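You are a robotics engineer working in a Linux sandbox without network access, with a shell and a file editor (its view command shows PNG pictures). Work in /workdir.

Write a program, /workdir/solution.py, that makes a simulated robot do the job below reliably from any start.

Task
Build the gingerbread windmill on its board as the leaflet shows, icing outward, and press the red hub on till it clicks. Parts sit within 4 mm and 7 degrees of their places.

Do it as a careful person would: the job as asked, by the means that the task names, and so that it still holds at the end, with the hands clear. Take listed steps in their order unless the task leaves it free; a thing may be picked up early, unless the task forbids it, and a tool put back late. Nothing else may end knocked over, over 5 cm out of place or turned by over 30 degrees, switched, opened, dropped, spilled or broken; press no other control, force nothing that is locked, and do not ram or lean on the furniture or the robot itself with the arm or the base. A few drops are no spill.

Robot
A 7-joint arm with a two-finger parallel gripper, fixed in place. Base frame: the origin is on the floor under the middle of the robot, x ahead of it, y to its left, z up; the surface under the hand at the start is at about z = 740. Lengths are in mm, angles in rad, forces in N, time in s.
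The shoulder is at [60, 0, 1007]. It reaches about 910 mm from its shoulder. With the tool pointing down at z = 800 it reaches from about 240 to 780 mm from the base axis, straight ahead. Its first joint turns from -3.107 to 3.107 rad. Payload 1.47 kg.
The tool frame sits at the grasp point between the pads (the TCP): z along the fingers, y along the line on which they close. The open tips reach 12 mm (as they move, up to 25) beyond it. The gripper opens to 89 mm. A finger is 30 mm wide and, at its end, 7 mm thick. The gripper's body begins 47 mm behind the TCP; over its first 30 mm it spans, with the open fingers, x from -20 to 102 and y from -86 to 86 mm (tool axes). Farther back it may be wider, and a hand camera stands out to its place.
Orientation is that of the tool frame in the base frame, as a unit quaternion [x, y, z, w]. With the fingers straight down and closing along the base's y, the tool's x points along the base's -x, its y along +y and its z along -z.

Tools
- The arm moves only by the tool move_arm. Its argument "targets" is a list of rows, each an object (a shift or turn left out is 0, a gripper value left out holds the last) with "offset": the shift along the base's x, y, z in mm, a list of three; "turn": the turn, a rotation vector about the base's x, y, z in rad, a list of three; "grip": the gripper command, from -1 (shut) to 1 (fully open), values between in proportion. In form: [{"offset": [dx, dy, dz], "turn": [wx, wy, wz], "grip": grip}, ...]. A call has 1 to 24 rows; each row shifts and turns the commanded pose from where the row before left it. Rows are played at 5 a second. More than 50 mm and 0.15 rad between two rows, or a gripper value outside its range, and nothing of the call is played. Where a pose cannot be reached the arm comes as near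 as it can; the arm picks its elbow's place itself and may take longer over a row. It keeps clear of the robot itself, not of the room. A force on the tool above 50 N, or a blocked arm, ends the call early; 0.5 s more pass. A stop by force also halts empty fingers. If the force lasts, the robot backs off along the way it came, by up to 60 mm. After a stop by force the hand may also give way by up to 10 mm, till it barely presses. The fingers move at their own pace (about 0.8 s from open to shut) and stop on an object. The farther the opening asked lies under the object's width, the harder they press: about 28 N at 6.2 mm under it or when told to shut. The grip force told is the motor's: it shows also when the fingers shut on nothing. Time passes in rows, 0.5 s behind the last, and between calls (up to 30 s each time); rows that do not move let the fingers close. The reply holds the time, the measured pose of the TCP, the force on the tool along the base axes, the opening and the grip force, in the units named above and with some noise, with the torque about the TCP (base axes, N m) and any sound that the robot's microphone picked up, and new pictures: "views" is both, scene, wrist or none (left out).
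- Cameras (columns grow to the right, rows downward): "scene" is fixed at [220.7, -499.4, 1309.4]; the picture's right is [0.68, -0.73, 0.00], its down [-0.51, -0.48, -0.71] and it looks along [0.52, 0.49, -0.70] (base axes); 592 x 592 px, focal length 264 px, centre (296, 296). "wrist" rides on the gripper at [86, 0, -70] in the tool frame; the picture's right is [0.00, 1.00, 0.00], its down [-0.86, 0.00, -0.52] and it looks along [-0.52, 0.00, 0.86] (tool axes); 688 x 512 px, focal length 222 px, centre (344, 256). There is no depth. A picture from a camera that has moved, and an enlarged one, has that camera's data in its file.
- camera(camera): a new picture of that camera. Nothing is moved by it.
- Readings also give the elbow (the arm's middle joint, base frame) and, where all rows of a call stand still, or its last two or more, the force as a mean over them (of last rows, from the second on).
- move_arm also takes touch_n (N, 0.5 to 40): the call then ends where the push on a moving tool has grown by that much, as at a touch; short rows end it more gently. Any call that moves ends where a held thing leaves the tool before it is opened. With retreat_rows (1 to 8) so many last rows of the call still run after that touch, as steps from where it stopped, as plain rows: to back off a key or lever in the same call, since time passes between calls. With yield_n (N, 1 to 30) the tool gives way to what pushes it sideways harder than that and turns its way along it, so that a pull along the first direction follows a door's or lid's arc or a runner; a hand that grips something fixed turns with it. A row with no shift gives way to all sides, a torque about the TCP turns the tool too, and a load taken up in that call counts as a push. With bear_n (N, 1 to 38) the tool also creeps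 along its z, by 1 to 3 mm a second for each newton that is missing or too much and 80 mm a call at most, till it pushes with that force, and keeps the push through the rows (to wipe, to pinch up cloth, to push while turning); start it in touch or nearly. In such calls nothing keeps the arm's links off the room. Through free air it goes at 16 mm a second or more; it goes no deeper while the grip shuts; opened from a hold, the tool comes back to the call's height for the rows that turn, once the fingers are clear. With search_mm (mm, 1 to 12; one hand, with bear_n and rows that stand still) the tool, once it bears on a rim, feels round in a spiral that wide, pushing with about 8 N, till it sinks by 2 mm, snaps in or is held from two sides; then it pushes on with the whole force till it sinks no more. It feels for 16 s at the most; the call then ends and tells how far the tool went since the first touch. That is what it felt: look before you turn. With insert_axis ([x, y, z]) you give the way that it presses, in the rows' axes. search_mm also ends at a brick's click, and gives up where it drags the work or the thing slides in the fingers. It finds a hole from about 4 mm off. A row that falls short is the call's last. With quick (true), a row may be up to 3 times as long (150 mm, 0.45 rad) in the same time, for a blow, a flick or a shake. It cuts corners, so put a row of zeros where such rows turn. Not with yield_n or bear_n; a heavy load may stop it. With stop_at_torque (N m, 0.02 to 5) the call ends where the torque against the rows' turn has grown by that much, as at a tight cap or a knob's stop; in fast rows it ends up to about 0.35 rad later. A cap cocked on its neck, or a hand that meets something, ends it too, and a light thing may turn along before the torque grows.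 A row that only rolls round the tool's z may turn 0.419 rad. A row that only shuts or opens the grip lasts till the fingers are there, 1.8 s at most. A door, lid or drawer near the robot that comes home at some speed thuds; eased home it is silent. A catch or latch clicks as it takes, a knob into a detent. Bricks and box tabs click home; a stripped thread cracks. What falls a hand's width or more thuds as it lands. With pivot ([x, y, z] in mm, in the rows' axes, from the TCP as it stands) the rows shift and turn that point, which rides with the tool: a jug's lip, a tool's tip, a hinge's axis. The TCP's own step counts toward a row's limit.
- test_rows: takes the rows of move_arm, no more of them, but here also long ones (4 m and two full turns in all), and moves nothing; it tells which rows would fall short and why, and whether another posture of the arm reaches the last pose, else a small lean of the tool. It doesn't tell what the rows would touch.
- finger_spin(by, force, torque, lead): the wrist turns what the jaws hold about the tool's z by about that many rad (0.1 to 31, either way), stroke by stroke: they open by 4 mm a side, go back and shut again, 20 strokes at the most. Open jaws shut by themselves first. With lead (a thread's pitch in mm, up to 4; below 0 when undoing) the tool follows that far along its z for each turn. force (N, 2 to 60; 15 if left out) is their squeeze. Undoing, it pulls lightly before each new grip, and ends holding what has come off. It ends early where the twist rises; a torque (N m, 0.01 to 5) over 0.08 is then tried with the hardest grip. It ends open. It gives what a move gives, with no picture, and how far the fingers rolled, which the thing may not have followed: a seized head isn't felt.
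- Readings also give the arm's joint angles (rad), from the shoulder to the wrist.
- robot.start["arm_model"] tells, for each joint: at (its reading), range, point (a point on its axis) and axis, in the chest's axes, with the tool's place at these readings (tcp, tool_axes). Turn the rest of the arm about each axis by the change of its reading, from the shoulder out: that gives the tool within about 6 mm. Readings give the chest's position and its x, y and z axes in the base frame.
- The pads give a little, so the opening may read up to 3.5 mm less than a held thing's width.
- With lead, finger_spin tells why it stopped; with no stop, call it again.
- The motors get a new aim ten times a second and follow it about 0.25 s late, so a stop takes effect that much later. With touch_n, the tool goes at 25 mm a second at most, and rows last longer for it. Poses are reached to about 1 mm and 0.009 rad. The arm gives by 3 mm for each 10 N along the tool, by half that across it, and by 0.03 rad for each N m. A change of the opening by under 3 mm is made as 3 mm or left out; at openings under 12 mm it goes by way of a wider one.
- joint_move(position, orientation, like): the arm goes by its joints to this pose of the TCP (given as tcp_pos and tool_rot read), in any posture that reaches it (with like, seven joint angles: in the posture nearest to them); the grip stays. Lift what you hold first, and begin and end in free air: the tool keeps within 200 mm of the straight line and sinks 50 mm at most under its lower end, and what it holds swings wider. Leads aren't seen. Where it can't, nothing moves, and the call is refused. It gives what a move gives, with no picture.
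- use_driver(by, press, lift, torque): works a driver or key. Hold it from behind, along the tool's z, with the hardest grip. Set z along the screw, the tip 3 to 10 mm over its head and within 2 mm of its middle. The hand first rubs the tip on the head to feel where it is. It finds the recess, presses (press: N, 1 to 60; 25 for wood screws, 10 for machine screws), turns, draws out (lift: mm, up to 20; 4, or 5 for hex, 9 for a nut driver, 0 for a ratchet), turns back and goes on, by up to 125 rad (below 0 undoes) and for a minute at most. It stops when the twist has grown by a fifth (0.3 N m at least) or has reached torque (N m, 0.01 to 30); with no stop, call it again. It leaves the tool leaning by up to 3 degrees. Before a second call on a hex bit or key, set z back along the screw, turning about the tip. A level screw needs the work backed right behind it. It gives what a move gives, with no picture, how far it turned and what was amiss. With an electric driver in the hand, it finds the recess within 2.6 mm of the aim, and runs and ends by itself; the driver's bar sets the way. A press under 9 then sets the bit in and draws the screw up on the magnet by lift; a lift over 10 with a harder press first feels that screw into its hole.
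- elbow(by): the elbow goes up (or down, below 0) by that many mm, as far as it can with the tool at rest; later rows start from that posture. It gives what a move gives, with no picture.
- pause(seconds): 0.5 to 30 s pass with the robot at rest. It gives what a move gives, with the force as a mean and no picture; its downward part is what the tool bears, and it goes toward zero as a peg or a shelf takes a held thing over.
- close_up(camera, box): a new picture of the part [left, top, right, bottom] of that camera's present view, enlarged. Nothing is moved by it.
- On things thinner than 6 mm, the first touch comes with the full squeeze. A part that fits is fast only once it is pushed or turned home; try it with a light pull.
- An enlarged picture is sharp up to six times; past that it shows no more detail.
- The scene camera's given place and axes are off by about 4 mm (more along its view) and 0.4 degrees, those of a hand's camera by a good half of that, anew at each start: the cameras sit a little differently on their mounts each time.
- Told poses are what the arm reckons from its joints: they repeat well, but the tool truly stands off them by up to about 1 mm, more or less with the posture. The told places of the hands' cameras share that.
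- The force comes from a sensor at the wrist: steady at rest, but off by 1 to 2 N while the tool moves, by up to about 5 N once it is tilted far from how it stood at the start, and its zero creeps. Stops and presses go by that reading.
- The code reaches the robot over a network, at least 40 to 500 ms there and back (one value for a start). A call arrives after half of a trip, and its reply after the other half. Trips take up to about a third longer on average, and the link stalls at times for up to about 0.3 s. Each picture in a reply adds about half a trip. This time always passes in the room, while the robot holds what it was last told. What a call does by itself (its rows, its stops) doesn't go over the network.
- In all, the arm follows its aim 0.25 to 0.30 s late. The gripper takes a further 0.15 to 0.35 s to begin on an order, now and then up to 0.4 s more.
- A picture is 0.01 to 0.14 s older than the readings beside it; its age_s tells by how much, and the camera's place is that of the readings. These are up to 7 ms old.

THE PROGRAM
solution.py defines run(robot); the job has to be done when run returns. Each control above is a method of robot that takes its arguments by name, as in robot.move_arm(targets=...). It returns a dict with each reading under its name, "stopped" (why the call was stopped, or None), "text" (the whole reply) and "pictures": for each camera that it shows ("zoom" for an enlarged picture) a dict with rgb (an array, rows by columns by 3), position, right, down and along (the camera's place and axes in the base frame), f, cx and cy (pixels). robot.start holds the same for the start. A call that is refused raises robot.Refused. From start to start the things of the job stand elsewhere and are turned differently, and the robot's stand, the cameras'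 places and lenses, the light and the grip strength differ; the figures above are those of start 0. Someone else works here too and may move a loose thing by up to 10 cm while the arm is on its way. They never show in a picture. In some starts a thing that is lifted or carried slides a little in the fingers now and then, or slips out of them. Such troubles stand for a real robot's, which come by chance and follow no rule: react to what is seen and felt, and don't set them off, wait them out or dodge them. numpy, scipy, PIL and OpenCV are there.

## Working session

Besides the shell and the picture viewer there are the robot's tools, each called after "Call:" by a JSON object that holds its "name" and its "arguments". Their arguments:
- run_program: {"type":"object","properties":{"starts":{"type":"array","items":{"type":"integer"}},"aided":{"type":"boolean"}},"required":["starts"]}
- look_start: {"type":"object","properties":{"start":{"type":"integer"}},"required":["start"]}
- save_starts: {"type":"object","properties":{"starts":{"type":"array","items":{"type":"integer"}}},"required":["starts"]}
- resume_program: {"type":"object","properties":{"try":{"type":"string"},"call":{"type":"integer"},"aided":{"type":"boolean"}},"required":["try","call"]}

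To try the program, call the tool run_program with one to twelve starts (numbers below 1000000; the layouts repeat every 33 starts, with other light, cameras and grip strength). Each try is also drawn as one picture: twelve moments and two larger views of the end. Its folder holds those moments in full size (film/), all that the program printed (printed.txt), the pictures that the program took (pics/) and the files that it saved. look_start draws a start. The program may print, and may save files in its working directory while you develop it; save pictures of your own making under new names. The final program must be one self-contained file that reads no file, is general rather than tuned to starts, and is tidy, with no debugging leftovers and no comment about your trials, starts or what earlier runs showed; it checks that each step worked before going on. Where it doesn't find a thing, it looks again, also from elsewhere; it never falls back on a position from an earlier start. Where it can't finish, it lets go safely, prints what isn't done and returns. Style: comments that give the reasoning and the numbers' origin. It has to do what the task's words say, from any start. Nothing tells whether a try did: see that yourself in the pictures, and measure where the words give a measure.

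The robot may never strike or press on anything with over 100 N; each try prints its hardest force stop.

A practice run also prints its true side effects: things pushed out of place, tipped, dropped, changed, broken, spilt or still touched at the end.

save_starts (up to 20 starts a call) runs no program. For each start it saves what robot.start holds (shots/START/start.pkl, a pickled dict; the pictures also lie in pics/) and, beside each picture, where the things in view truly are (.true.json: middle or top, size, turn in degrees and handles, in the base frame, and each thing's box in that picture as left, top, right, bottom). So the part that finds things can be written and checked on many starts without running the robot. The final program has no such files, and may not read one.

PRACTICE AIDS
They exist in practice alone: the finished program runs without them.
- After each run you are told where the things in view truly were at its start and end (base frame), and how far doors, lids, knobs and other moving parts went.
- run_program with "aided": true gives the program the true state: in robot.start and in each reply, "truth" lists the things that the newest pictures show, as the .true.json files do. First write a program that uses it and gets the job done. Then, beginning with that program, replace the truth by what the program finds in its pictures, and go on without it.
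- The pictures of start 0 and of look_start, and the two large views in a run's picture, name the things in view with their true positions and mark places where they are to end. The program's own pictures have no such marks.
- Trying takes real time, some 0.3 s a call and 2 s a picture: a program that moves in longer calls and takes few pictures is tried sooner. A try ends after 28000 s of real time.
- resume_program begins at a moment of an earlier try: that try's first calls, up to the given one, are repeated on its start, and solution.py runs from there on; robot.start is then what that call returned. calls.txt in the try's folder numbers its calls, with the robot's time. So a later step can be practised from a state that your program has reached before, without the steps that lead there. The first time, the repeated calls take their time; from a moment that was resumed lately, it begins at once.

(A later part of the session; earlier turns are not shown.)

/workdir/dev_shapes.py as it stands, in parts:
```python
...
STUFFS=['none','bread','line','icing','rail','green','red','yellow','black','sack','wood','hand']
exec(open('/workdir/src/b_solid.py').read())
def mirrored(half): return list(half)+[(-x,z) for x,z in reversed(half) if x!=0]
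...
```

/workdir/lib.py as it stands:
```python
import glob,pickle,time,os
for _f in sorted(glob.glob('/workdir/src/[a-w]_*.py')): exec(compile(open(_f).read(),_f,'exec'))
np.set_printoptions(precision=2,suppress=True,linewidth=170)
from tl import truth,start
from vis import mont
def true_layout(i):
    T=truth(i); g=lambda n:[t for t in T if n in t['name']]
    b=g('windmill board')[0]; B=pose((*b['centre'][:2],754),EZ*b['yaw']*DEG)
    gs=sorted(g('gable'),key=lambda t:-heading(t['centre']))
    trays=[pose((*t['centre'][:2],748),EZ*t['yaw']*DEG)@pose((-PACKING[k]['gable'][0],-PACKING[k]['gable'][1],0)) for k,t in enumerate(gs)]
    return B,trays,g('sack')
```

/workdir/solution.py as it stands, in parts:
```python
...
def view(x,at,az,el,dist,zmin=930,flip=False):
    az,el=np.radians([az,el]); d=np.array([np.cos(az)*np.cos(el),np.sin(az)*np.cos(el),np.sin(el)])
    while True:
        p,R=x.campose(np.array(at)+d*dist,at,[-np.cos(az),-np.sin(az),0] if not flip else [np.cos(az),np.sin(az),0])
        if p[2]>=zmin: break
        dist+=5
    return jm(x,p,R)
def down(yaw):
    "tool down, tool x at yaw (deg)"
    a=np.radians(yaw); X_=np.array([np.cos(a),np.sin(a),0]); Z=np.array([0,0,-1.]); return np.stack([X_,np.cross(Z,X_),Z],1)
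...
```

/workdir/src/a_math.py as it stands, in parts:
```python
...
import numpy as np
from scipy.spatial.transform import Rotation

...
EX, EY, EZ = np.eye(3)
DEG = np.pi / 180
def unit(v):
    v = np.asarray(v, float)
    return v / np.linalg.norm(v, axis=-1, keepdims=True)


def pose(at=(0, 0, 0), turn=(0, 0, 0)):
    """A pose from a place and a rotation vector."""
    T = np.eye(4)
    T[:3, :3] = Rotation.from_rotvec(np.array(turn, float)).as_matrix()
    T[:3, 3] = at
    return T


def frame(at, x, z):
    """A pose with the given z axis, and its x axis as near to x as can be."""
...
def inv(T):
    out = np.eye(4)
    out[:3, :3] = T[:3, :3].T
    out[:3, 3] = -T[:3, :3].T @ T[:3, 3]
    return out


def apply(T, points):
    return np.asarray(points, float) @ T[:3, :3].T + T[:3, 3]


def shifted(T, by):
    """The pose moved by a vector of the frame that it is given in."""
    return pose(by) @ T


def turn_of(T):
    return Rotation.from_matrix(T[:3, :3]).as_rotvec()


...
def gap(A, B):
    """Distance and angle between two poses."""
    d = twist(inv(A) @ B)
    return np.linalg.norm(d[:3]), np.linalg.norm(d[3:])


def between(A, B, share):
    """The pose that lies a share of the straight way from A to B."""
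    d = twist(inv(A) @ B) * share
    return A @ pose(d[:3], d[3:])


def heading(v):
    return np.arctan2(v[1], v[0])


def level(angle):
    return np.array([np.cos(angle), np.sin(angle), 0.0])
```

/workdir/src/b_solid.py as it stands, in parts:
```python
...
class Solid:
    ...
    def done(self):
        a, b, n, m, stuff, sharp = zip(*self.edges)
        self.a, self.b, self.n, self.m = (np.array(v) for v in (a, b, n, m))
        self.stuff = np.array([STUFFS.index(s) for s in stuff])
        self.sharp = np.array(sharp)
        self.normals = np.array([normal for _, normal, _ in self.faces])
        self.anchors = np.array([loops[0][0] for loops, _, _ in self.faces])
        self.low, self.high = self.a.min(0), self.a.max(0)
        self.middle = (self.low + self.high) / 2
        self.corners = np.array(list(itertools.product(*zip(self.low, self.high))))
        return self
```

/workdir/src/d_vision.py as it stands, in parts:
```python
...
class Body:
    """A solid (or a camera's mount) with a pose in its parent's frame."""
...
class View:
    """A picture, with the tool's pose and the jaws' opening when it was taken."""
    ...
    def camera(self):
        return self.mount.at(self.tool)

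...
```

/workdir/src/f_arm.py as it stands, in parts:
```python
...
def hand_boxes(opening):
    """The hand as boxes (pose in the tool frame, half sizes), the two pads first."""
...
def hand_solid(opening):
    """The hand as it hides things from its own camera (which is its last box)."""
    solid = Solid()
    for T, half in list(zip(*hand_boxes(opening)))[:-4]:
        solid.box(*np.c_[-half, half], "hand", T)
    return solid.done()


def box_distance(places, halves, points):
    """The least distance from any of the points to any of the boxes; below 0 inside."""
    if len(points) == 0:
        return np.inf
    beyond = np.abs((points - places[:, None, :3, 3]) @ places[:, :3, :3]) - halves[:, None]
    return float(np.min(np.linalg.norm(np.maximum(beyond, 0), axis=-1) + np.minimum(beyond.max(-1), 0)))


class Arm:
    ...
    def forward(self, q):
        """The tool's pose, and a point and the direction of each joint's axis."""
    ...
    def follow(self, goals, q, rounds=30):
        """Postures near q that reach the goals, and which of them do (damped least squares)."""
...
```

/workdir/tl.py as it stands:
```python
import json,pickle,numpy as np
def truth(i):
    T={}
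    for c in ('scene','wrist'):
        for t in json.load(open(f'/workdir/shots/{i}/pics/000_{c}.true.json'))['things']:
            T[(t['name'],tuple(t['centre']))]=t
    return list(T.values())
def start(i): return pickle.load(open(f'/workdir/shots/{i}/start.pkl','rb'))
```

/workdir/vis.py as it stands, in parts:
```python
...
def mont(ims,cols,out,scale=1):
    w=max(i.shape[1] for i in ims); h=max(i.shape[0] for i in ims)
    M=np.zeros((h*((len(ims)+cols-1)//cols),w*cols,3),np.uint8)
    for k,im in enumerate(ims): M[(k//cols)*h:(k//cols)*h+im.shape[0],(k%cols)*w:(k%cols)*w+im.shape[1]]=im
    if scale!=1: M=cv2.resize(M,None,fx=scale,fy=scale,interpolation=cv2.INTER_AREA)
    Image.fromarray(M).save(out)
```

```bash
cd /workdir; df -h . | tail -1; python3 - <<'E'
import re
s=open('src/b_solid.py').read()
s=s.replace('''        self.corners = np.array(list(itertools.product(*zip(self.low, self.high))))
        return self
''','''        self.corners = np.array(list(itertools.product(*zip(self.low, self.high))))
        return self

    @functools.cached_property
    def cloud(self):
        """Points all over the surface: 2 mm apart on edges, 6 mm (or a 30th of the size) on faces."""
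        count = np.ceil(np.linalg.norm(self.b - self.a, axis=1) / 2).astype(int)
        points = [np.linspace(a, b, n + 1) for a, b, n in zip(self.a[self.sharp], self.b[self.sharp], count[self.sharp])]
        for loops, normal, _ in self.faces:
            T = frame(loops[0][0], np.cross(normal, (0.1, 0.2, 1)), normal)
            flat = [apply(inv(T), loop)[:, :2].astype(np.float32) for loop in loops]
            step = max(6, np.ptp(flat[0], axis=0).max() / 30)
            grid = itertools.product(*(np.arange(a, b, step) for a, b in zip(flat[0].min(0), flat[0].max(0))))
            inside = [(x, y, 0) for x, y in grid if sum(cv2.pointPolygonTest(f, (x, y), False) > 0 for f in flat) == 1]
            points += [loops[0], apply(T, np.reshape(inside, (-1, 3)))]
        points = np.vstack(points)
        return points[np.unique(np.round(points / 1.5), axis=0, return_index=True)[1]]
''')
open('src/b_solid.py','w').write(s)
E
cat > src/g_rig.py <<'E'

# ---------------------------------------------------------- moving and seeing

TABLE = 740         # height of the table's top, as given


class Trouble(Exception):
    """A step has not worked out; the message says how."""


class Dropped(Trouble):
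    """The part has left the fingers."""


def spread(shift, turn):
    """Six spreads, from those of the shift (mm) and of the turn (degrees)."""
    return np.r_[np.broadcast_to(shift, 3), np.broadcast_to(turn, 3) * DEG]


class Rig:
    """The robot, with what it knows of the things round it."""

    def __init__(self, robot):
        self.robot, self.arm = robot, Arm(robot.start)
        self.lens = robot.start["pictures"]["wrist"]
        self.mount = Body("wrist camera", None, MOUNT, HAND)
        self.white = np.ones(3)
        self.things = []        # all that stands on the table or is held
        self.held = None
        self.read(robot.start)

    def read(self, reply):
        self.tool = pose(reply["tcp_pos"], Rotation.from_quat(reply["tool_rot"]).as_rotvec())
        self.q, self.opening = np.array(reply["joint angles"]), reply["opening"]
        self.force, self.stopped, self.text = np.array(reply["ft_force"]), reply["stopped"], reply["text"]
        # The pads give by up to 3.5 mm, so jaws that have shut farther than that are empty.
        if self.held and self.opening < self.held.width - 4:
            part, self.held = self.held, None
            part.place, part.parent = part.at(self.tool), None
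            raise Dropped(f"the {part.name} slipped out of the fingers")

    # Keeping clear

    def cloud(self, but=(), near=None, within=400):
        """Surface points of the things that stand about."""
        clouds = [np.zeros((0, 3))]
        for thing in self.things:
            if thing not in but and thing.parent is not HAND:
                clouds.append(apply(thing.at(), thing.solid.cloud))
        points = np.vstack(clouds)
        return points if near is None else points[np.linalg.norm(points - near, axis=1) < within]

    def hand_room(self, tool, opening, cloud, load=None, enough=25):
        """The room (counted up to `enough`) round the hand and its load, to a cloud and to the table."""
        places, halves = hand_boxes(round(opening))
        if load is not None:
            solid, place = load
            places = np.r_[places, [place @ pose(solid.middle)]]
            halves = np.r_[halves, [(solid.high - solid.low) / 2]]
        extent = np.einsum("kij,kj->ki", np.abs(places[:, :3, :3]), halves) + enough
        points = apply(inv(tool), cloud)
        points = points[np.all((points > (places[:, :3, 3] - extent).min(0))
                               & (points < (places[:, :3, 3] + extent).max(0)), 1)]
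        placed = tool @ places
        lowest = np.min(placed[:, 2, 3] - np.sum(np.abs(placed[:, 2, :3]) * halves, 1))
        return min(enough, lowest - TABLE, box_distance(places, halves, points))

    def arm_room(self, q, cloud):
        """The same for the links from the elbow to the flange, which are some 60 mm in radius."""
        T, joints, _ = self.arm.forward(q)
        chain = np.stack([joints[:, 3], joints[:, 5], joints[:, 6], T[:, :3, 3] - 200 * T[:, :3, 2]], 1)
        line = np.linspace(chain[:, :-1], chain[:, 1:], 8).reshape(-1, 3)
        cloud = cloud[cloud[:, 2] > line[:, 2].min() - 100]
        nearest = cKDTree(cloud).query(line)[0].min() if len(cloud) else np.inf
        return min(nearest, line[:, 2].min() - TABLE) - 60

    def load(self):
        return self.held and (self.held.solid, self.held.place)

    def free(self, tools, margin):
        cloud = self.cloud()
        return all(self.hand_room(T, self.opening, cloud, self.load(), margin + 1) >= margin for T in tools)

    # Moving

    def glide(self, *legs, **options):
        """Go along straight legs (goal, mm a row). Tells whether nothing stopped the tool."""
        rows, at = [], self.tool
        for goal, pace in legs:
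            shift, turn = goal[:3, 3] - at[:3, 3], turn_of(goal @ inv(at))
            count = int(np.ceil(max(np.linalg.norm(shift) / pace, np.linalg.norm(turn) / min(0.12, pace / 150), 1e-3)))
            rows += [dict(offset=(shift / count).tolist(), turn=(turn / count).tolist())] * count
            at = goal
        for first in range(0, len(rows), 24):
            self.read(self.robot.move_arm(targets=rows[first:first + 24], **options))
            if self.stopped:
                return False
        return True

    def jaws(self, opening):
        """The opening follows the command in proportion, from 0 to 89 mm."""
        self.read(self.robot.move_arm(targets=[dict(grip=float(np.clip(opening / 44.5 - 1, -1, 1)))]))

    def perches(self, tool, q):
        """Poses (with postures) that a straight, free line joins to this one, the nearest first."""
        inward = unit((self.arm.shoulder - tool[:3, 3]) * (1, 1, 0))
        ways = [up * EZ + back * inward for up, back in ((40, 0), (40, 40), (90, 0), (90, 70), (150, 40), (150, 130),
                                                        (220, 100), (220, 220), (300, 150))]
        goals = np.array([shifted(tool, way) for way in ways])
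        postures, reached = self.arm.follow(goals, np.tile(q, (len(goals), 1)))
        room = self.hand_room(tool, self.opening, self.cloud(), self.load())
        return [(tool, q)] + [(T, p) for T, p, ok in zip(goals, postures, reached)
                              if ok and self.free([between(tool, T, s) for s in np.linspace(0.15, 1, 7)], min(room - 1, 8))]

    def swing_is_free(self, a, b, cloud):
        """Joints that turn evenly from a to b must keep 25 mm all round; the model is good to 6 mm."""
        q = np.linspace(a, b, 2 + int(np.abs(b - a).max() / 0.06))
        tools = self.arm.forward(q)[0]
        order = np.argsort(tools[:, 2, 3])
        return self.arm_room(q, cloud) > 25 and all(
            self.hand_room(T, self.opening, cloud, self.load(), 26) > 25 for T in tools[order])

    def travel(self, goal, q):
        """Go to a pose and posture: out of the near things in a line, over by the joints, in again in a line."""
        cloud = self.cloud()[::3]
        starts, ends = self.perches(self.tool, self.q), self.perches(goal, q)
        pairs = sorted(itertools.product(starts, ends), key=lambda p: gap(p[0][0], self.tool)[0] + gap(p[1][0], goal)[0])
        for (start, a), (end, b) in pairs:
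            if self.swing_is_free(a, b, cloud):
                break
        else:
            raise Trouble("there is no free way for the arm")
        if start is not self.tool:
            self.glide((start, 35))
        self.swing(end, b)
        if end is not goal and not self.glide((goal, 30)):
            raise Trouble(f"the arm was stopped on its way ({self.stopped})")

    def swing(self, goal, q, depth=0):
        """A move by the joints; one that strays far from the straight line is made in halves."""
        tools = self.arm.forward(np.linspace(self.q, q, 9))[0][:, :3, 3]
        stray = np.linalg.norm(tools - np.linspace(tools[0], tools[-1], 9), axis=1).max()
        try:
            if stray > 160 or tools[:, 2].min() < min(tools[0, 2], tools[-1, 2]) - 35:
                raise self.robot.Refused("too wide a swing")
            self.read(self.robot.joint_move(position=goal[:3, 3].tolist(), like=q.tolist(),
                                            orientation=Rotation.from_matrix(goal[:3, :3]).as_quat().tolist()))
        except self.robot.Refused as refusal:
            if depth == 3:
                raise Trouble(f"the arm cannot make a move ({refusal})")
            half = (self.q + q) / 2
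            self.swing(self.arm.forward(half[None])[0][0], half, depth + 1)
            self.swing(goal, q, depth + 1)
        if self.stopped:
            raise Trouble(f"the arm was stopped on its way ({self.stopped})")

    def visit(self, tools, margin=30):
        """Go to the best of some free poses; earlier ones are preferred. Tells whether there was one."""
        tools = np.array(tools)
        q, strain = self.arm.postures(tools)
        cost = strain + 0.03 * np.arange(len(q)) + 0.05 * np.abs(q - self.q).max(1)
        for k in np.argsort(cost)[:np.isfinite(cost).sum()]:
            if self.free([tools[k]], margin) and self.arm_room(q[[k]], self.cloud()) > 30:
                self.travel(tools[k], q[k])
                return True
        return False

    # Seeing

    def aimed(self, point, bearing, slope, distance):
        """The tool's pose that has the camera look at a point along a bearing, `slope` off straight down."""
        sight = level(bearing) * np.sin(slope) - EZ * np.cos(slope)
        return frame(point - sight * distance, level(bearing - np.pi / 2), sight) @ inv(MOUNT)

    def picture(self, points=None):
        """A wrist picture, enlarged (six times at most) to as much as holds the given points."""
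        size = np.array(self.lens["rgb"].shape[1::-1])
        if points is not None:
            p = apply(inv(self.mount.at(self.tool)), points)
            pixels = np.clip(p[:, :2] / np.maximum(p[:, 2:], 10) * self.lens["f"] + size / 2, 0, size)
            half = size * np.clip(np.max((np.ptp(pixels, axis=0) + 30) / size), 1 / 6, 1) / 2
            middle = np.clip((pixels.min(0) + pixels.max(0)) / 2, half, size - half)
        if points is None or half[0] > 0.45 * size[0]:
            picture = self.robot.camera(camera="wrist")["pictures"]["wrist"]
        else:
            box = np.r_[middle - half, middle + half].tolist()
            picture = self.robot.close_up(camera="wrist", box=box)["pictures"]["zoom"]
        return View(picture, self.mount, self.tool, self.opening, self.white)

    def hiding(self, view):
        return self.things + [Body("hand", hand_solid(round(view.opening)), np.eye(4), HAND)]

    def fit(self, views, seen, free, **options):
        return Fit(views, seen, free, self.hiding, **options)
E
sed -i 's/^from scipy.spatial.transform import Rotation/from scipy.spatial import cKDTree\nfrom scipy.spatial.transform import Rotation/' src/a_math.py
cat > e2.py <<'E'

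def run(robot):
    import pickle
    rig = Rig(robot); L = []
    rig.glide((shifted(rig.tool, EZ * max(1, 1110 - rig.tool[2, 3])), 45))
    for az in (-35, 25, 85):
        at = rig.arm.shoulder * (1, 1, 0) + level(az * DEG) * 430 + EZ * TABLE
        rig.visit([rig.aimed(at, az * DEG, 0, 500)])
        L.append(robot.camera(camera='wrist')['pictures']['wrist'])
    pickle.dump(L, open('S.pkl', 'wb'))
    c = np.array(robot.start['pictures']['scene']['position'])
    if abs(c[1]) > 600 and c[2] < 1400 and c[0] > 300:
        rig.visit([rig.aimed(c, heading(c), 95 * DEG, 350)]); robot.camera(camera='wrist')
    print(rig.text)
E
cat src/[a-g]_*.py e2.py > solution.py; python3 - <<'E'
from lib import *
for k,s in list(SOLIDS.items())+[('A',TRAYS[0]),('B',TRAYS[1]),('L',LEAFLET)]:
    t=time.time(); print(k,len(s.faces),len(s.edges),len(s.cloud),round(time.time()-t,2),end='; ')
E
```

```text
/dev/vda        252G  1.8G   80G   3% /
wall 18 360 1319 0.0; gable 30 300 1649 0.01; roof 6 180 805 0.0; fork 24 372 763 0.0; point 23 363 797 0.0; fence 22 180 507 0.0; sail 86 684 2041 0.01; axle 81 200 314 0.01; hub 87 224 166 0.01; stick 242 660 450 0.02; sack 102 220 187 0.01; board 324 780 6954 0.04; A 90 180 6397 0.02; B 138 300 6255 0.02; L 5 9 3509 0.0; 
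```

Call:
{"name": "run_program", "arguments": {"starts": [2,3,9,12,17,20,22,25,27,31]}}

```text
start 2: the program ran to its end; ended at 10 s after 8 calls; force stops 0; side effects: none; picture: runs/010_start2/film.png
truly, at the start (base frame, mm): iced windmill board middle [516.0, 411.0, 750.0], turned 45.0 degrees; gingerbread wall middle [163.0, 679.0, 798.0], turned -41.0 degrees; gingerbread gable middle [208.0, 752.0, 823.0], turned -41.0 degrees; gingerbread roof middle [276.0, 582.0, 785.0], turned -41.0 degrees; forked gingerbread tree middle [88.0, 631.0, 784.0], turned -41.0 degrees; pointed gingerbread tree middle [164.0, 566.0, 794.0], turned -41.0 degrees; gingerbread fence middle [240.0, 501.0, 769.0], turned -41.0 degrees; marzipan sack middle [47.0, 530.0, 767.0], turned -171.0 degrees; gingerbread wall middle [712.0, 288.0, 798.0], turned -41.0 degrees; gingerbread gable middle [829.0, 186.0, 823.0], turned -41.0 degrees; gingerbread roof middle [773.0, 122.0, 785.0], turned -41.0 degrees; forked gingerbread tree middle [660.0, 221.0, 784.0], turned -41.0 degrees; pointed gingerbread tree middle [732.0, 45.0, 794.0], turned -41.0 degrees; gingerbread fence middle [672.0, -9.0, 769.0], turned -41.0 degrees; marzipan sack middle [291.0, 297.0, 759.0], turned -64.0 degrees; gingerbread sail cross middle [334.0, 644.0, 822.0], turned -41.0 degrees
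truly, at the end (base frame, mm): iced windmill board middle [516.0, 411.0, 750.0], turned 45.0 degrees; gingerbread wall middle [163.0, 679.0, 798.0], turned -41.0 degrees; gingerbread gable middle [208.0, 752.0, 823.0], turned -41.0 degrees; gingerbread roof middle [276.0, 582.0, 785.0], turned -41.0 degrees; forked gingerbread tree middle [88.0, 631.0, 784.0], turned -41.0 degrees; pointed gingerbread tree middle [164.0, 566.0, 794.0], turned -41.0 degrees; gingerbread fence middle [240.0, 501.0, 769.0], turned -41.0 degrees; marzipan sack middle [47.0, 530.0, 767.0], turned -171.0 degrees; gingerbread wall middle [712.0, 288.0, 798.0], turned -41.0 degrees; gingerbread gable middle [829.0, 186.0, 823.0], turned -41.0 degrees; gingerbread roof middle [773.0, 122.0, 785.0], turned -41.0 degrees; forked gingerbread tree middle [660.0, 221.0, 784.0], turned -41.0 degrees; pointed gingerbread tree middle [732.0, 45.0, 794.0], turned -41.0 degrees; gingerbread fence middle [672.0, -9.0, 769.0], turned -41.0 degrees; marzipan sack middle [291.0, 297.0, 759.0], turned -64.0 degrees; gingerbread sail cross middle [334.0, 644.0, 822.0], turned -41.0 degrees
t: 9.4
tcp_pos: [93.8, 391.7, 1135.5]
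tool_rot: [0.711, 0.65, 0.199, -0.18]
ft_force: [0.1, 0.4, -0.2]
torque: [0.0, 0.0, 0.02]
opening: 88.8
finger_force: 0.0
joint angles: [1.445, -0.698, 0.03, 2.37, 0.026, 0.927, -0.017]
elbow: [40.0, -147.1, 1265.2]
chest position: [0.0, 0.3, 1006.9]
chest axes: [[1.0, 0.0, 0.0], [0.0, 1.0, 0.0], [0.0, 0.0, 1.0]]

start 3: the program ran to its end; ended at 11 s after 9 calls; force stops 0; side effects: none; picture: runs/010_start3/film.png
truly, at the start (base frame, mm): iced windmill board middle [356.0, 452.0, 750.0], turned -143.0 degrees; gingerbread wall middle [88.0, 718.0, 798.0], turned -45.0 degrees; gingerbread gable middle [139.0, 787.0, 823.0], turned -45.0 degrees; gingerbread roof middle [194.0, 612.0, 785.0], turned -45.0 degrees; forked gingerbread tree middle [11.0, 675.0, 784.0], turned -45.0 degrees; pointed gingerbread tree middle [81.0, 605.0, 794.0], turned -45.0 degrees; gingerbread fence middle [152.0, 534.0, 769.0], turned -45.0 degrees; marzipan sack middle [-77.0, 703.0, 759.0], turned 7.0 degrees; gingerbread wall middle [648.0, 296.0, 798.0], turned -53.0 degrees; gingerbread gable middle [742.0, 173.0, 823.0], turned -53.0 degrees; gingerbread roof middle [674.0, 122.0, 785.0], turned -53.0 degrees; forked gingerbread tree middle [584.0, 241.0, 784.0], turned -53.0 degrees; pointed gingerbread tree middle [619.0, 54.0, 794.0], turned -53.0 degrees; gingerbread fence middle [549.0, 14.0, 769.0], turned -53.0 degrees; marzipan sack middle [72.0, 803.0, 767.0], turned 37.0 degrees; gingerbread sail cross middle [257.0, 670.0, 822.0], turned -45.0 degrees
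truly, at the end (base frame, mm): iced windmill board middle [356.0, 452.0, 750.0], turned -143.0 degrees; gingerbread wall middle [88.0, 718.0, 798.0], turned -45.0 degrees; gingerbread gable middle [139.0, 787.0, 823.0], turned -45.0 degrees; gingerbread roof middle [194.0, 612.0, 785.0], turned -45.0 degrees; forked gingerbread tree middle [11.0, 675.0, 784.0], turned -45.0 degrees; pointed gingerbread tree middle [81.0, 605.0, 794.0], turned -45.0 degrees; gingerbread fence middle [152.0, 534.0, 769.0], turned -45.0 degrees; marzipan sack middle [-77.0, 703.0, 759.0], turned 7.0 degrees; gingerbread wall middle [648.0, 296.0, 798.0], turned -53.0 degrees; gingerbread gable middle [742.0, 173.0, 823.0], turned -53.0 degrees; gingerbread roof middle [674.0, 122.0, 785.0], turned -53.0 degrees; forked gingerbread tree middle [584.0, 241.0, 784.0], turned -53.0 degrees; pointed gingerbread tree middle [619.0, 54.0, 794.0], turned -53.0 degrees; gingerbread fence middle [549.0, 14.0, 769.0], turned -53.0 degrees; marzipan sack middle [72.0, 803.0, 767.0], turned 37.0 degrees; gingerbread sail cross middle [257.0, 670.0, 822.0], turned -45.0 degrees
t: 10.6
tcp_pos: [94.6, 391.5, 1135.9]
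tool_rot: [0.711, 0.65, 0.2, -0.181]
ft_force: [0.5, 0.0, -0.1]
torque: [0.05, 0.05, 0.04]
opening: 88.7
finger_force: 0.0
joint angles: [1.45, -0.702, 0.024, 2.374, 0.021, 0.923, -0.016]
elbow: [40.9, -148.1, 1265.0]
chest position: [0.1, 0.0, 1007.0]
chest axes: [[1.0, 0.0001, 0.0], [-0.0001, 1.0, 0.0], [0.0, 0.0, 1.0]]

start 9: the program ran to its end; ended at 10 s after 7 calls; force stops 0; side effects: none; picture: runs/010_start9/film.png
truly, at the start (base frame, mm): iced windmill board middle [364.0, 426.0, 750.0], turned 58.0 degrees; gingerbread wall middle [88.0, 718.0, 798.0], turned -45.0 degrees; gingerbread gable middle [139.0, 787.0, 823.0], turned -45.0 degrees; gingerbread roof middle [194.0, 612.0, 785.0], turned -45.0 degrees; forked gingerbread tree middle [11.0, 675.0, 784.0], turned -45.0 degrees; pointed gingerbread tree middle [81.0, 605.0, 794.0], turned -45.0 degrees; gingerbread fence middle [152.0, 534.0, 769.0], turned -45.0 degrees; marzipan sack middle [-80.0, 713.0, 759.0], turned 140.0 degrees; gingerbread wall middle [688.0, 353.0, 798.0], turned -44.0 degrees; gingerbread gable middle [800.0, 246.0, 823.0], turned -44.0 degrees; gingerbread roof middle [741.0, 185.0, 785.0], turned -44.0 degrees; forked gingerbread tree middle [633.0, 289.0, 784.0], turned -44.0 degrees; pointed gingerbread tree middle [697.0, 110.0, 794.0], turned -44.0 degrees; gingerbread fence middle [634.0, 59.0, 769.0], turned -44.0 degrees; marzipan sack middle [14.0, 461.0, 754.0], turned -45.0 degrees; gingerbread sail cross middle [257.0, 670.0, 822.0], turned -45.0 degrees
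truly, at the end (base frame, mm): iced windmill board middle [364.0, 426.0, 750.0], turned 58.0 degrees; gingerbread wall middle [88.0, 718.0, 798.0], turned -45.0 degrees; gingerbread gable middle [139.0, 787.0, 823.0], turned -45.0 degrees; gingerbread roof middle [194.0, 612.0, 785.0], turned -45.0 degrees; forked gingerbread tree middle [11.0, 675.0, 784.0], turned -45.0 degrees; pointed gingerbread tree middle [81.0, 605.0, 794.0], turned -45.0 degrees; gingerbread fence middle [152.0, 534.0, 769.0], turned -45.0 degrees; marzipan sack middle [-80.0, 713.0, 759.0], turned 140.0 degrees; gingerbread wall middle [688.0, 353.0, 798.0], turned -44.0 degrees; gingerbread gable middle [800.0, 246.0, 823.0], turned -44.0 degrees; gingerbread roof middle [741.0, 185.0, 785.0], turned -44.0 degrees; forked gingerbread tree middle [633.0, 289.0, 784.0], turned -44.0 degrees; pointed gingerbread tree middle [697.0, 110.0, 794.0], turned -44.0 degrees; gingerbread fence middle [634.0, 59.0, 769.0], turned -44.0 degrees; marzipan sack middle [14.0, 461.0, 754.0], turned -45.0 degrees; gingerbread sail cross middle [257.0, 670.0, 822.0], turned -45.0 degrees
t: 9.6
tcp_pos: [94.3, 391.0, 1135.2]
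tool_rot: [0.711, 0.651, 0.198, -0.179]
ft_force: [0.0, -0.2, 0.2]
torque: [0.03, 0.02, 0.0]
opening: 88.8
finger_force: 0.1
joint angles: [1.445, -0.698, 0.03, 2.37, 0.026, 0.93, -0.019]
elbow: [39.9, -147.0, 1264.9]
chest position: [0.1, -0.1, 1006.9]
chest axes: [[1.0, 0.0, 0.0], [0.0, 1.0, 0.0], [0.0, 0.0, 1.0]]

start 12: the program ran to its end; ended at 9 s after 7 calls; force stops 0; side effects: none; picture: runs/010_start12/film.png
truly, at the start (base frame, mm): iced windmill board middle [444.0, -101.0, 750.0], turned -20.0 degrees; gingerbread wall middle [477.0, 293.0, 798.0], turned -89.0 degrees; gingerbread gable middle [562.0, 308.0, 823.0], turned -89.0 degrees; gingerbread roof middle [479.0, 143.0, 785.0], turned -89.0 degrees; forked gingerbread tree middle [391.0, 317.0, 784.0], turned -89.0 degrees; pointed gingerbread tree middle [393.0, 217.0, 794.0], turned -89.0 degrees; gingerbread fence middle [395.0, 117.0, 769.0], turned -89.0 degrees; marzipan sack middle [335.0, 275.0, 767.0], turned 78.0 degrees; gingerbread wall middle [540.0, -401.0, 798.0], turned -89.0 degrees; gingerbread gable middle [542.0, -556.0, 823.0], turned -89.0 degrees; gingerbread roof middle [457.0, -556.0, 785.0], turned -89.0 degrees; forked gingerbread tree middle [456.0, -407.0, 784.0], turned -89.0 degrees; pointed gingerbread tree middle [372.0, -577.0, 794.0], turned -89.0 degrees; gingerbread fence middle [292.0, -568.0, 769.0], turned -89.0 degrees; marzipan sack middle [478.0, 394.0, 759.0], turned -119.0 degrees; gingerbread sail cross middle [564.0, 142.0, 822.0], turned -89.0 degrees
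truly, at the end (base frame, mm): iced windmill board middle [444.0, -101.0, 750.0], turned -20.0 degrees; gingerbread wall middle [477.0, 293.0, 798.0], turned -89.0 degrees; gingerbread gable middle [562.0, 308.0, 823.0], turned -89.0 degrees; gingerbread roof middle [479.0, 143.0, 785.0], turned -89.0 degrees; forked gingerbread tree middle [391.0, 317.0, 784.0], turned -89.0 degrees; pointed gingerbread tree middle [393.0, 217.0, 794.0], turned -89.0 degrees; gingerbread fence middle [395.0, 117.0, 769.0], turned -89.0 degrees; marzipan sack middle [335.0, 275.0, 767.0], turned 78.0 degrees; gingerbread wall middle [540.0, -401.0, 798.0], turned -89.0 degrees; gingerbread gable middle [542.0, -556.0, 823.0], turned -89.0 degrees; gingerbread roof middle [457.0, -556.0, 785.0], turned -89.0 degrees; forked gingerbread tree middle [456.0, -407.0, 784.0], turned -89.0 degrees; pointed gingerbread tree middle [372.0, -577.0, 794.0], turned -89.0 degrees; gingerbread fence middle [292.0, -568.0, 769.0], turned -89.0 degrees; marzipan sack middle [478.0, 394.0, 759.0], turned -119.0 degrees; gingerbread sail cross middle [564.0, 142.0, 822.0], turned -89.0 degrees
t: 9.0
tcp_pos: [92.7, 390.9, 1135.6]
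tool_rot: [0.712, 0.65, 0.197, -0.181]
ft_force: [0.1, 0.8, 0.7]
torque: [-0.16, 0.01, 0.01]
opening: 88.8
finger_force: 0.0
joint angles: [1.445, -0.7, 0.03, 2.37, 0.03, 0.929, -0.017]
elbow: [40.0, -147.0, 1265.1]
chest position: [-0.2, -0.2, 1006.9]
chest axes: [[1.0, 0.0001, 0.0], [-0.0001, 1.0, 0.0], [0.0, 0.0, 1.0]]

start 17: the program ran to its end; ended at 11 s after 7 calls; force stops 0; side effects: none; picture: runs/010_start17/film.png
truly, at the start (base frame, mm): iced windmill board middle [382.0, -63.0, 750.0], turned -87.0 degrees; gingerbread wall middle [536.0, 356.0, 798.0], turned -108.0 degrees; gingerbread gable middle [621.0, 342.0, 823.0], turned -108.0 degrees; gingerbread roof middle [489.0, 214.0, 785.0], turned -108.0 degrees; forked gingerbread tree middle [464.0, 406.0, 784.0], turned -108.0 degrees; pointed gingerbread tree middle [432.0, 312.0, 794.0], turned -108.0 degrees; gingerbread fence middle [401.0, 217.0, 769.0], turned -108.0 degrees; marzipan sack middle [499.0, 354.0, 767.0], turned 97.0 degrees; gingerbread wall middle [564.0, -313.0, 798.0], turned -88.0 degrees; gingerbread gable middle [570.0, -468.0, 823.0], turned -88.0 degrees; gingerbread roof middle [485.0, -471.0, 785.0], turned -88.0 degrees; forked gingerbread tree middle [480.0, -321.0, 784.0], turned -88.0 degrees; pointed gingerbread tree middle [401.0, -494.0, 794.0], turned -88.0 degrees; gingerbread fence middle [321.0, -487.0, 769.0], turned -88.0 degrees; marzipan sack middle [569.0, -50.0, 759.0], turned -106.0 degrees; gingerbread sail cross middle [569.0, 184.0, 822.0], turned -108.0 degrees
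truly, at the end (base frame, mm): iced windmill board middle [382.0, -63.0, 750.0], turned -87.0 degrees; gingerbread wall middle [536.0, 356.0, 798.0], turned -108.0 degrees; gingerbread gable middle [621.0, 342.0, 823.0], turned -108.0 degrees; gingerbread roof middle [489.0, 214.0, 785.0], turned -108.0 degrees; forked gingerbread tree middle [464.0, 406.0, 784.0], turned -108.0 degrees; pointed gingerbread tree middle [432.0, 312.0, 794.0], turned -108.0 degrees; gingerbread fence middle [401.0, 217.0, 769.0], turned -108.0 degrees; marzipan sack middle [499.0, 354.0, 767.0], turned 97.0 degrees; gingerbread wall middle [564.0, -313.0, 798.0], turned -88.0 degrees; gingerbread gable middle [570.0, -468.0, 823.0], turned -88.0 degrees; gingerbread roof middle [485.0, -471.0, 785.0], turned -88.0 degrees; forked gingerbread tree middle [480.0, -321.0, 784.0], turned -88.0 degrees; pointed gingerbread tree middle [401.0, -494.0, 794.0], turned -88.0 degrees; gingerbread fence middle [321.0, -487.0, 769.0], turned -88.0 degrees; marzipan sack middle [569.0, -50.0, 759.0], turned -106.0 degrees; gingerbread sail cross middle [569.0, 184.0, 822.0], turned -108.0 degrees
t: 10.7
tcp_pos: [93.7, 391.3, 1135.4]
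tool_rot: [0.711, 0.651, 0.197, -0.18]
ft_force: [-0.2, -0.1, -0.2]
torque: [0.02, -0.04, -0.01]
opening: 88.8
finger_force: 0.0
joint angles: [1.447, -0.698, 0.028, 2.368, 0.028, 0.93, -0.019]
elbow: [40.0, -147.1, 1265.1]
chest position: [0.1, -0.0, 1007.1]
chest axes: [[1.0, 0.0001, 0.0], [-0.0001, 1.0, 0.0], [0.0, 0.0, 1.0]]

start 20: the program ran to its end; ended at 10 s after 7 calls; force stops 0; side effects: none; picture: runs/010_start20/film.png
truly, at the start (base frame, mm): iced windmill board middle [530.0, -74.0, 750.0], turned -171.0 degrees; gingerbread wall middle [523.0, 303.0, 798.0], turned -90.0 degrees; gingerbread gable middle [608.0, 316.0, 823.0], turned -90.0 degrees; gingerbread roof middle [524.0, 153.0, 785.0], turned -90.0 degrees; forked gingerbread tree middle [438.0, 328.0, 784.0], turned -90.0 degrees; pointed gingerbread tree middle [439.0, 228.0, 794.0], turned -90.0 degrees; gingerbread fence middle [439.0, 128.0, 769.0], turned -90.0 degrees; marzipan sack middle [673.0, 395.0, 759.0], turned -75.0 degrees; gingerbread wall middle [629.0, -334.0, 798.0], turned -81.0 degrees; gingerbread gable middle [655.0, -487.0, 823.0], turned -81.0 degrees; gingerbread roof middle [571.0, -501.0, 785.0], turned -81.0 degrees; forked gingerbread tree middle [546.0, -353.0, 784.0], turned -81.0 degrees; pointed gingerbread tree middle [490.0, -535.0, 794.0], turned -81.0 degrees; gingerbread fence middle [410.0, -538.0, 769.0], turned -81.0 degrees; marzipan sack middle [285.0, 356.0, 754.0], turned 88.0 degrees; gingerbread sail cross middle [609.0, 150.0, 822.0], turned -90.0 degrees
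truly, at the end (base frame, mm): iced windmill board middle [530.0, -74.0, 750.0], turned -171.0 degrees; gingerbread wall middle [523.0, 303.0, 798.0], turned -90.0 degrees; gingerbread gable middle [608.0, 316.0, 823.0], turned -90.0 degrees; gingerbread roof middle [524.0, 153.0, 785.0], turned -90.0 degrees; forked gingerbread tree middle [438.0, 328.0, 784.0], turned -90.0 degrees; pointed gingerbread tree middle [439.0, 228.0, 794.0], turned -90.0 degrees; gingerbread fence middle [439.0, 128.0, 769.0], turned -90.0 degrees; marzipan sack middle [673.0, 395.0, 759.0], turned -75.0 degrees; gingerbread wall middle [629.0, -334.0, 798.0], turned -81.0 degrees; gingerbread gable middle [655.0, -487.0, 823.0], turned -81.0 degrees; gingerbread roof middle [571.0, -501.0, 785.0], turned -81.0 degrees; forked gingerbread tree middle [546.0, -353.0, 784.0], turned -81.0 degrees; pointed gingerbread tree middle [490.0, -535.0, 794.0], turned -81.0 degrees; gingerbread fence middle [410.0, -538.0, 769.0], turned -81.0 degrees; marzipan sack middle [285.0, 356.0, 754.0], turned 88.0 degrees; gingerbread sail cross middle [609.0, 150.0, 822.0], turned -90.0 degrees
t: 9.9
tcp_pos: [93.8, 391.2, 1135.7]
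tool_rot: [0.71, 0.651, 0.197, -0.181]
ft_force: [0.7, 0.2, -0.1]
torque: [-0.02, 0.09, 0.05]
opening: 88.7
finger_force: 0.1
joint angles: [1.449, -0.698, 0.026, 2.368, 0.028, 0.93, -0.021]
elbow: [41.0, -146.8, 1264.9]
chest position: [0.1, 0.1, 1007.0]
chest axes: [[1.0, 0.0, 0.0], [0.0, 1.0, 0.0], [0.0, 0.0, 1.0]]

start 22: the program ran to its end; ended at 9 s after 7 calls; force stops 0; side effects: none; picture: runs/010_start22/film.png
truly, at the start (base frame, mm): iced windmill board middle [533.0, -183.0, 750.0], turned -167.0 degrees; gingerbread wall middle [605.0, 275.0, 798.0], turned -107.0 degrees; gingerbread gable middle [690.0, 263.0, 823.0], turned -107.0 degrees; gingerbread roof middle [562.0, 131.0, 785.0], turned -107.0 degrees; forked gingerbread tree middle [530.0, 323.0, 784.0], turned -107.0 degrees; pointed gingerbread tree middle [502.0, 228.0, 794.0], turned -107.0 degrees; gingerbread fence middle [473.0, 132.0, 769.0], turned -107.0 degrees; marzipan sack middle [721.0, 123.0, 754.0], turned -107.0 degrees; gingerbread wall middle [645.0, -417.0, 798.0], turned -83.0 degrees; gingerbread gable middle [664.0, -571.0, 823.0], turned -83.0 degrees; gingerbread roof middle [579.0, -581.0, 785.0], turned -83.0 degrees; forked gingerbread tree middle [561.0, -433.0, 784.0], turned -83.0 degrees; pointed gingerbread tree middle [497.0, -612.0, 794.0], turned -83.0 degrees; gingerbread fence middle [417.0, -611.0, 769.0], turned -83.0 degrees; marzipan sack middle [431.0, 160.0, 767.0], turned 60.0 degrees; gingerbread sail cross middle [642.0, 104.0, 822.0], turned -107.0 degrees
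truly, at the end (base frame, mm): iced windmill board middle [533.0, -183.0, 750.0], turned -167.0 degrees; gingerbread wall middle [605.0, 275.0, 798.0], turned -107.0 degrees; gingerbread gable middle [690.0, 263.0, 823.0], turned -107.0 degrees; gingerbread roof middle [562.0, 131.0, 785.0], turned -107.0 degrees; forked gingerbread tree middle [530.0, 323.0, 784.0], turned -107.0 degrees; pointed gingerbread tree middle [502.0, 228.0, 794.0], turned -107.0 degrees; gingerbread fence middle [473.0, 132.0, 769.0], turned -107.0 degrees; marzipan sack middle [721.0, 123.0, 754.0], turned -107.0 degrees; gingerbread wall middle [645.0, -417.0, 798.0], turned -83.0 degrees; gingerbread gable middle [664.0, -571.0, 823.0], turned -83.0 degrees; gingerbread roof middle [579.0, -581.0, 785.0], turned -83.0 degrees; forked gingerbread tree middle [561.0, -433.0, 784.0], turned -83.0 degrees; pointed gingerbread tree middle [497.0, -612.0, 794.0], turned -83.0 degrees; gingerbread fence middle [417.0, -611.0, 769.0], turned -83.0 degrees; marzipan sack middle [431.0, 160.0, 767.0], turned 60.0 degrees; gingerbread sail cross middle [642.0, 104.0, 822.0], turned -107.0 degrees
t: 8.9
tcp_pos: [93.5, 390.9, 1135.9]
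tool_rot: [0.71, 0.651, 0.197, -0.182]
ft_force: [0.2, 0.3, 0.1]
torque: [-0.03, 0.04, 0.01]
opening: 88.7
finger_force: 0.1
joint angles: [1.45, -0.7, 0.024, 2.37, 0.03, 0.929, -0.021]
elbow: [40.9, -146.9, 1264.9]
chest position: [-0.1, 0.1, 1007.1]
chest axes: [[1.0, 0.0001, 0.0], [-0.0001, 1.0, 0.0], [0.0, 0.0, 1.0]]

start 25: the program ran to its end; ended at 10 s after 7 calls; force stops 0; side effects: none; picture: runs/010_start25/film.png
truly, at the start (base frame, mm): iced windmill board middle [559.0, 462.0, 750.0], turned -40.0 degrees; gingerbread wall middle [194.0, 682.0, 798.0], turned -45.0 degrees; gingerbread gable middle [245.0, 752.0, 823.0], turned -45.0 degrees; gingerbread roof middle [301.0, 576.0, 785.0], turned -45.0 degrees; forked gingerbread tree middle [117.0, 640.0, 784.0], turned -45.0 degrees; pointed gingerbread tree middle [187.0, 569.0, 794.0], turned -45.0 degrees; gingerbread fence middle [258.0, 499.0, 769.0], turned -45.0 degrees; marzipan sack middle [355.0, 394.0, 759.0], turned -113.0 degrees; gingerbread wall middle [713.0, 263.0, 798.0], turned -30.0 degrees; gingerbread gable middle [847.0, 186.0, 823.0], turned -30.0 degrees; gingerbread roof middle [804.0, 112.0, 785.0], turned -30.0 degrees; forked gingerbread tree middle [674.0, 187.0, 784.0], turned -30.0 degrees; pointed gingerbread tree middle [779.0, 28.0, 794.0], turned -30.0 degrees; gingerbread fence middle [730.0, -36.0, 769.0], turned -30.0 degrees; marzipan sack middle [100.0, 453.0, 759.0], turned 148.0 degrees; gingerbread sail cross middle [363.0, 634.0, 822.0], turned -45.0 degrees
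truly, at the end (base frame, mm): iced windmill board middle [559.0, 462.0, 750.0], turned -40.0 degrees; gingerbread wall middle [194.0, 682.0, 798.0], turned -45.0 degrees; gingerbread gable middle [245.0, 752.0, 823.0], turned -45.0 degrees; gingerbread roof middle [301.0, 576.0, 785.0], turned -45.0 degrees; forked gingerbread tree middle [117.0, 640.0, 784.0], turned -45.0 degrees; pointed gingerbread tree middle [187.0, 569.0, 794.0], turned -45.0 degrees; gingerbread fence middle [258.0, 499.0, 769.0], turned -45.0 degrees; marzipan sack middle [355.0, 394.0, 759.0], turned -113.0 degrees; gingerbread wall middle [713.0, 263.0, 798.0], turned -30.0 degrees; gingerbread gable middle [847.0, 186.0, 823.0], turned -30.0 degrees; gingerbread roof middle [804.0, 112.0, 785.0], turned -30.0 degrees; forked gingerbread tree middle [674.0, 187.0, 784.0], turned -30.0 degrees; pointed gingerbread tree middle [779.0, 28.0, 794.0], turned -30.0 degrees; gingerbread fence middle [730.0, -36.0, 769.0], turned -30.0 degrees; marzipan sack middle [100.0, 453.0, 759.0], turned 148.0 degrees; gingerbread sail cross middle [363.0, 634.0, 822.0], turned -45.0 degrees
t: 9.4
tcp_pos: [93.0, 391.1, 1135.3]
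tool_rot: [0.712, 0.649, 0.199, -0.181]
ft_force: [0.0, -1.0, -0.6]
torque: [0.17, -0.02, 0.01]
opening: 88.8
finger_force: 0.0
joint angles: [1.45, -0.702, 0.028, 2.372, 0.024, 0.927, -0.012]
elbow: [41.0, -148.0, 1265.1]
chest position: [-0.1, -0.0, 1006.9]
chest axes: [[1.0, 0.0001, 0.0], [-0.0001, 1.0, 0.0], [0.0, 0.0, 1.0]]

start 27: the program ran to its end; ended at 9 s after 8 calls; force stops 0; side effects: none; picture: runs/010_start27/film.png
truly, at the start (base frame, mm): iced windmill board middle [500.0, 281.0, 750.0], turned -48.0 degrees; gingerbread wall middle [230.0, 620.0, 798.0], turned -37.0 degrees; gingerbread gable middle [271.0, 696.0, 823.0], turned -37.0 degrees; gingerbread roof middle [351.0, 531.0, 785.0], turned -37.0 degrees; forked gingerbread tree middle [160.0, 567.0, 784.0], turned -37.0 degrees; pointed gingerbread tree middle [240.0, 507.0, 794.0], turned -37.0 degrees; gingerbread fence middle [320.0, 448.0, 769.0], turned -37.0 degrees; marzipan sack middle [297.0, 393.0, 767.0], turned 10.0 degrees; gingerbread wall middle [779.0, 169.0, 798.0], turned -50.0 degrees; gingerbread gable middle [878.0, 49.0, 823.0], turned -50.0 degrees; gingerbread roof middle [813.0, -5.0, 785.0], turned -50.0 degrees; forked gingerbread tree middle [717.0, 111.0, 784.0], turned -50.0 degrees; pointed gingerbread tree middle [760.0, -74.0, 794.0], turned -50.0 degrees; gingerbread fence middle [692.0, -118.0, 769.0], turned -50.0 degrees; marzipan sack middle [466.0, 72.0, 759.0], turned -175.0 degrees; gingerbread sail cross middle [404.0, 597.0, 822.0], turned -37.0 degrees
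truly, at the end (base frame, mm): iced windmill board middle [500.0, 281.0, 750.0], turned -48.0 degrees; gingerbread wall middle [230.0, 620.0, 798.0], turned -37.0 degrees; gingerbread gable middle [271.0, 696.0, 823.0], turned -37.0 degrees; gingerbread roof middle [351.0, 531.0, 785.0], turned -37.0 degrees; forked gingerbread tree middle [160.0, 567.0, 784.0], turned -37.0 degrees; pointed gingerbread tree middle [240.0, 507.0, 794.0], turned -37.0 degrees; gingerbread fence middle [320.0, 448.0, 769.0], turned -37.0 degrees; marzipan sack middle [297.0, 393.0, 767.0], turned 10.0 degrees; gingerbread wall middle [779.0, 169.0, 798.0], turned -50.0 degrees; gingerbread gable middle [878.0, 49.0, 823.0], turned -50.0 degrees; gingerbread roof middle [813.0, -5.0, 785.0], turned -50.0 degrees; forked gingerbread tree middle [717.0, 111.0, 784.0], turned -50.0 degrees; pointed gingerbread tree middle [760.0, -74.0, 794.0], turned -50.0 degrees; gingerbread fence middle [692.0, -118.0, 769.0], turned -50.0 degrees; marzipan sack middle [466.0, 72.0, 759.0], turned -175.0 degrees; gingerbread sail cross middle [404.0, 597.0, 822.0], turned -37.0 degrees
t: 8.7
tcp_pos: [93.6, 391.4, 1135.8]
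tool_rot: [0.711, 0.651, 0.197, -0.18]
ft_force: [0.4, 0.0, 0.0]
torque: [-0.02, 0.04, 0.04]
opening: 89.0
finger_force: 0.0
joint angles: [1.447, -0.698, 0.03, 2.368, 0.024, 0.93, -0.017]
elbow: [40.1, -147.1, 1265.0]
chest position: [-0.2, 0.0, 1007.1]
chest axes: [[1.0, 0.0, 0.0], [0.0, 1.0, 0.0], [0.0, 0.0, 1.0]]

start 31: the program ran to its end; ended at 10 s after 7 calls; force stops 0; side effects: none; picture: runs/010_start31/film.png
truly, at the start (base frame, mm): iced windmill board middle [439.0, 41.0, 750.0], turned 97.0 degrees; gingerbread wall middle [536.0, 460.0, 798.0], turned -96.0 degrees; gingerbread gable middle [622.0, 464.0, 823.0], turned -96.0 degrees; gingerbread roof middle [520.0, 311.0, 785.0], turned -96.0 degrees; forked gingerbread tree middle [455.0, 494.0, 784.0], turned -96.0 degrees; pointed gingerbread tree middle [444.0, 394.0, 794.0], turned -96.0 degrees; gingerbread fence middle [433.0, 295.0, 769.0], turned -96.0 degrees; marzipan sack middle [331.0, 290.0, 767.0], turned -72.0 degrees; gingerbread wall middle [630.0, -280.0, 798.0], turned -101.0 degrees; gingerbread gable middle [599.0, -432.0, 823.0], turned -101.0 degrees; gingerbread roof middle [516.0, -415.0, 785.0], turned -101.0 degrees; forked gingerbread tree middle [546.0, -268.0, 784.0], turned -101.0 degrees; pointed gingerbread tree middle [429.0, -418.0, 794.0], turned -101.0 degrees; gingerbread fence middle [352.0, -392.0, 769.0], turned -101.0 degrees; marzipan sack middle [417.0, 484.0, 767.0], turned 126.0 degrees; gingerbread sail cross middle [605.0, 299.0, 822.0], turned -96.0 degrees
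truly, at the end (base frame, mm): iced windmill board middle [439.0, 41.0, 750.0], turned 97.0 degrees; gingerbread wall middle [536.0, 460.0, 798.0], turned -96.0 degrees; gingerbread gable middle [622.0, 464.0, 823.0], turned -96.0 degrees; gingerbread roof middle [520.0, 311.0, 785.0], turned -96.0 degrees; forked gingerbread tree middle [455.0, 494.0, 784.0], turned -96.0 degrees; pointed gingerbread tree middle [444.0, 394.0, 794.0], turned -96.0 degrees; gingerbread fence middle [433.0, 295.0, 769.0], turned -96.0 degrees; marzipan sack middle [331.0, 290.0, 767.0], turned -72.0 degrees; gingerbread wall middle [630.0, -280.0, 798.0], turned -101.0 degrees; gingerbread gable middle [599.0, -432.0, 823.0], turned -101.0 degrees; gingerbread roof middle [516.0, -415.0, 785.0], turned -101.0 degrees; forked gingerbread tree middle [546.0, -268.0, 784.0], turned -101.0 degrees; pointed gingerbread tree middle [429.0, -418.0, 794.0], turned -101.0 degrees; gingerbread fence middle [352.0, -392.0, 769.0], turned -101.0 degrees; marzipan sack middle [417.0, 484.0, 767.0], turned 126.0 degrees; gingerbread sail cross middle [605.0, 299.0, 822.0], turned -96.0 degrees
t: 9.9
tcp_pos: [94.0, 391.0, 1135.9]
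tool_rot: [0.71, 0.652, 0.196, -0.181]
ft_force: [0.1, 0.1, -0.1]
torque: [-0.02, 0.0, 0.0]
opening: 88.8
finger_force: 0.1
joint angles: [1.449, -0.698, 0.024, 2.368, 0.03, 0.93, -0.026]
elbow: [41.0, -146.9, 1265.0]
chest position: [0.1, -0.2, 1007.1]
chest axes: [[1.0, 0.0, 0.0], [0.0, 1.0, 0.0], [0.0, 0.0, 1.0]]
```

```bash
cd /workdir
ls runs/010_start3/pics; python3 - <<'E'
from lib import *
from PIL import Image
ims=[]
for s in (3,17,25):
    ims+=[p['rgb'] for p in pickle.load(open(f'runs/010_start{s}/S.pkl','rb'))]
ims.append(np.array(Image.open(sorted(glob.glob('runs/010_start3/pics/*wrist.png'))[-1]).convert('RGB')))
ims+=[p['rgb'] for p in pickle.load(open(f'runs/010_start22/S.pkl','rb'))][:2]
mont(ims,3,'v/a.png',.8)
E
```

```text
000_scene.json
000_scene.png
000_wrist.json
000_wrist.png
005_wrist.json
005_wrist.png
007_wrist.json
007_wrist.png
009_wrist.json
009_wrist.png
010_wrist.json
010_wrist.png
```

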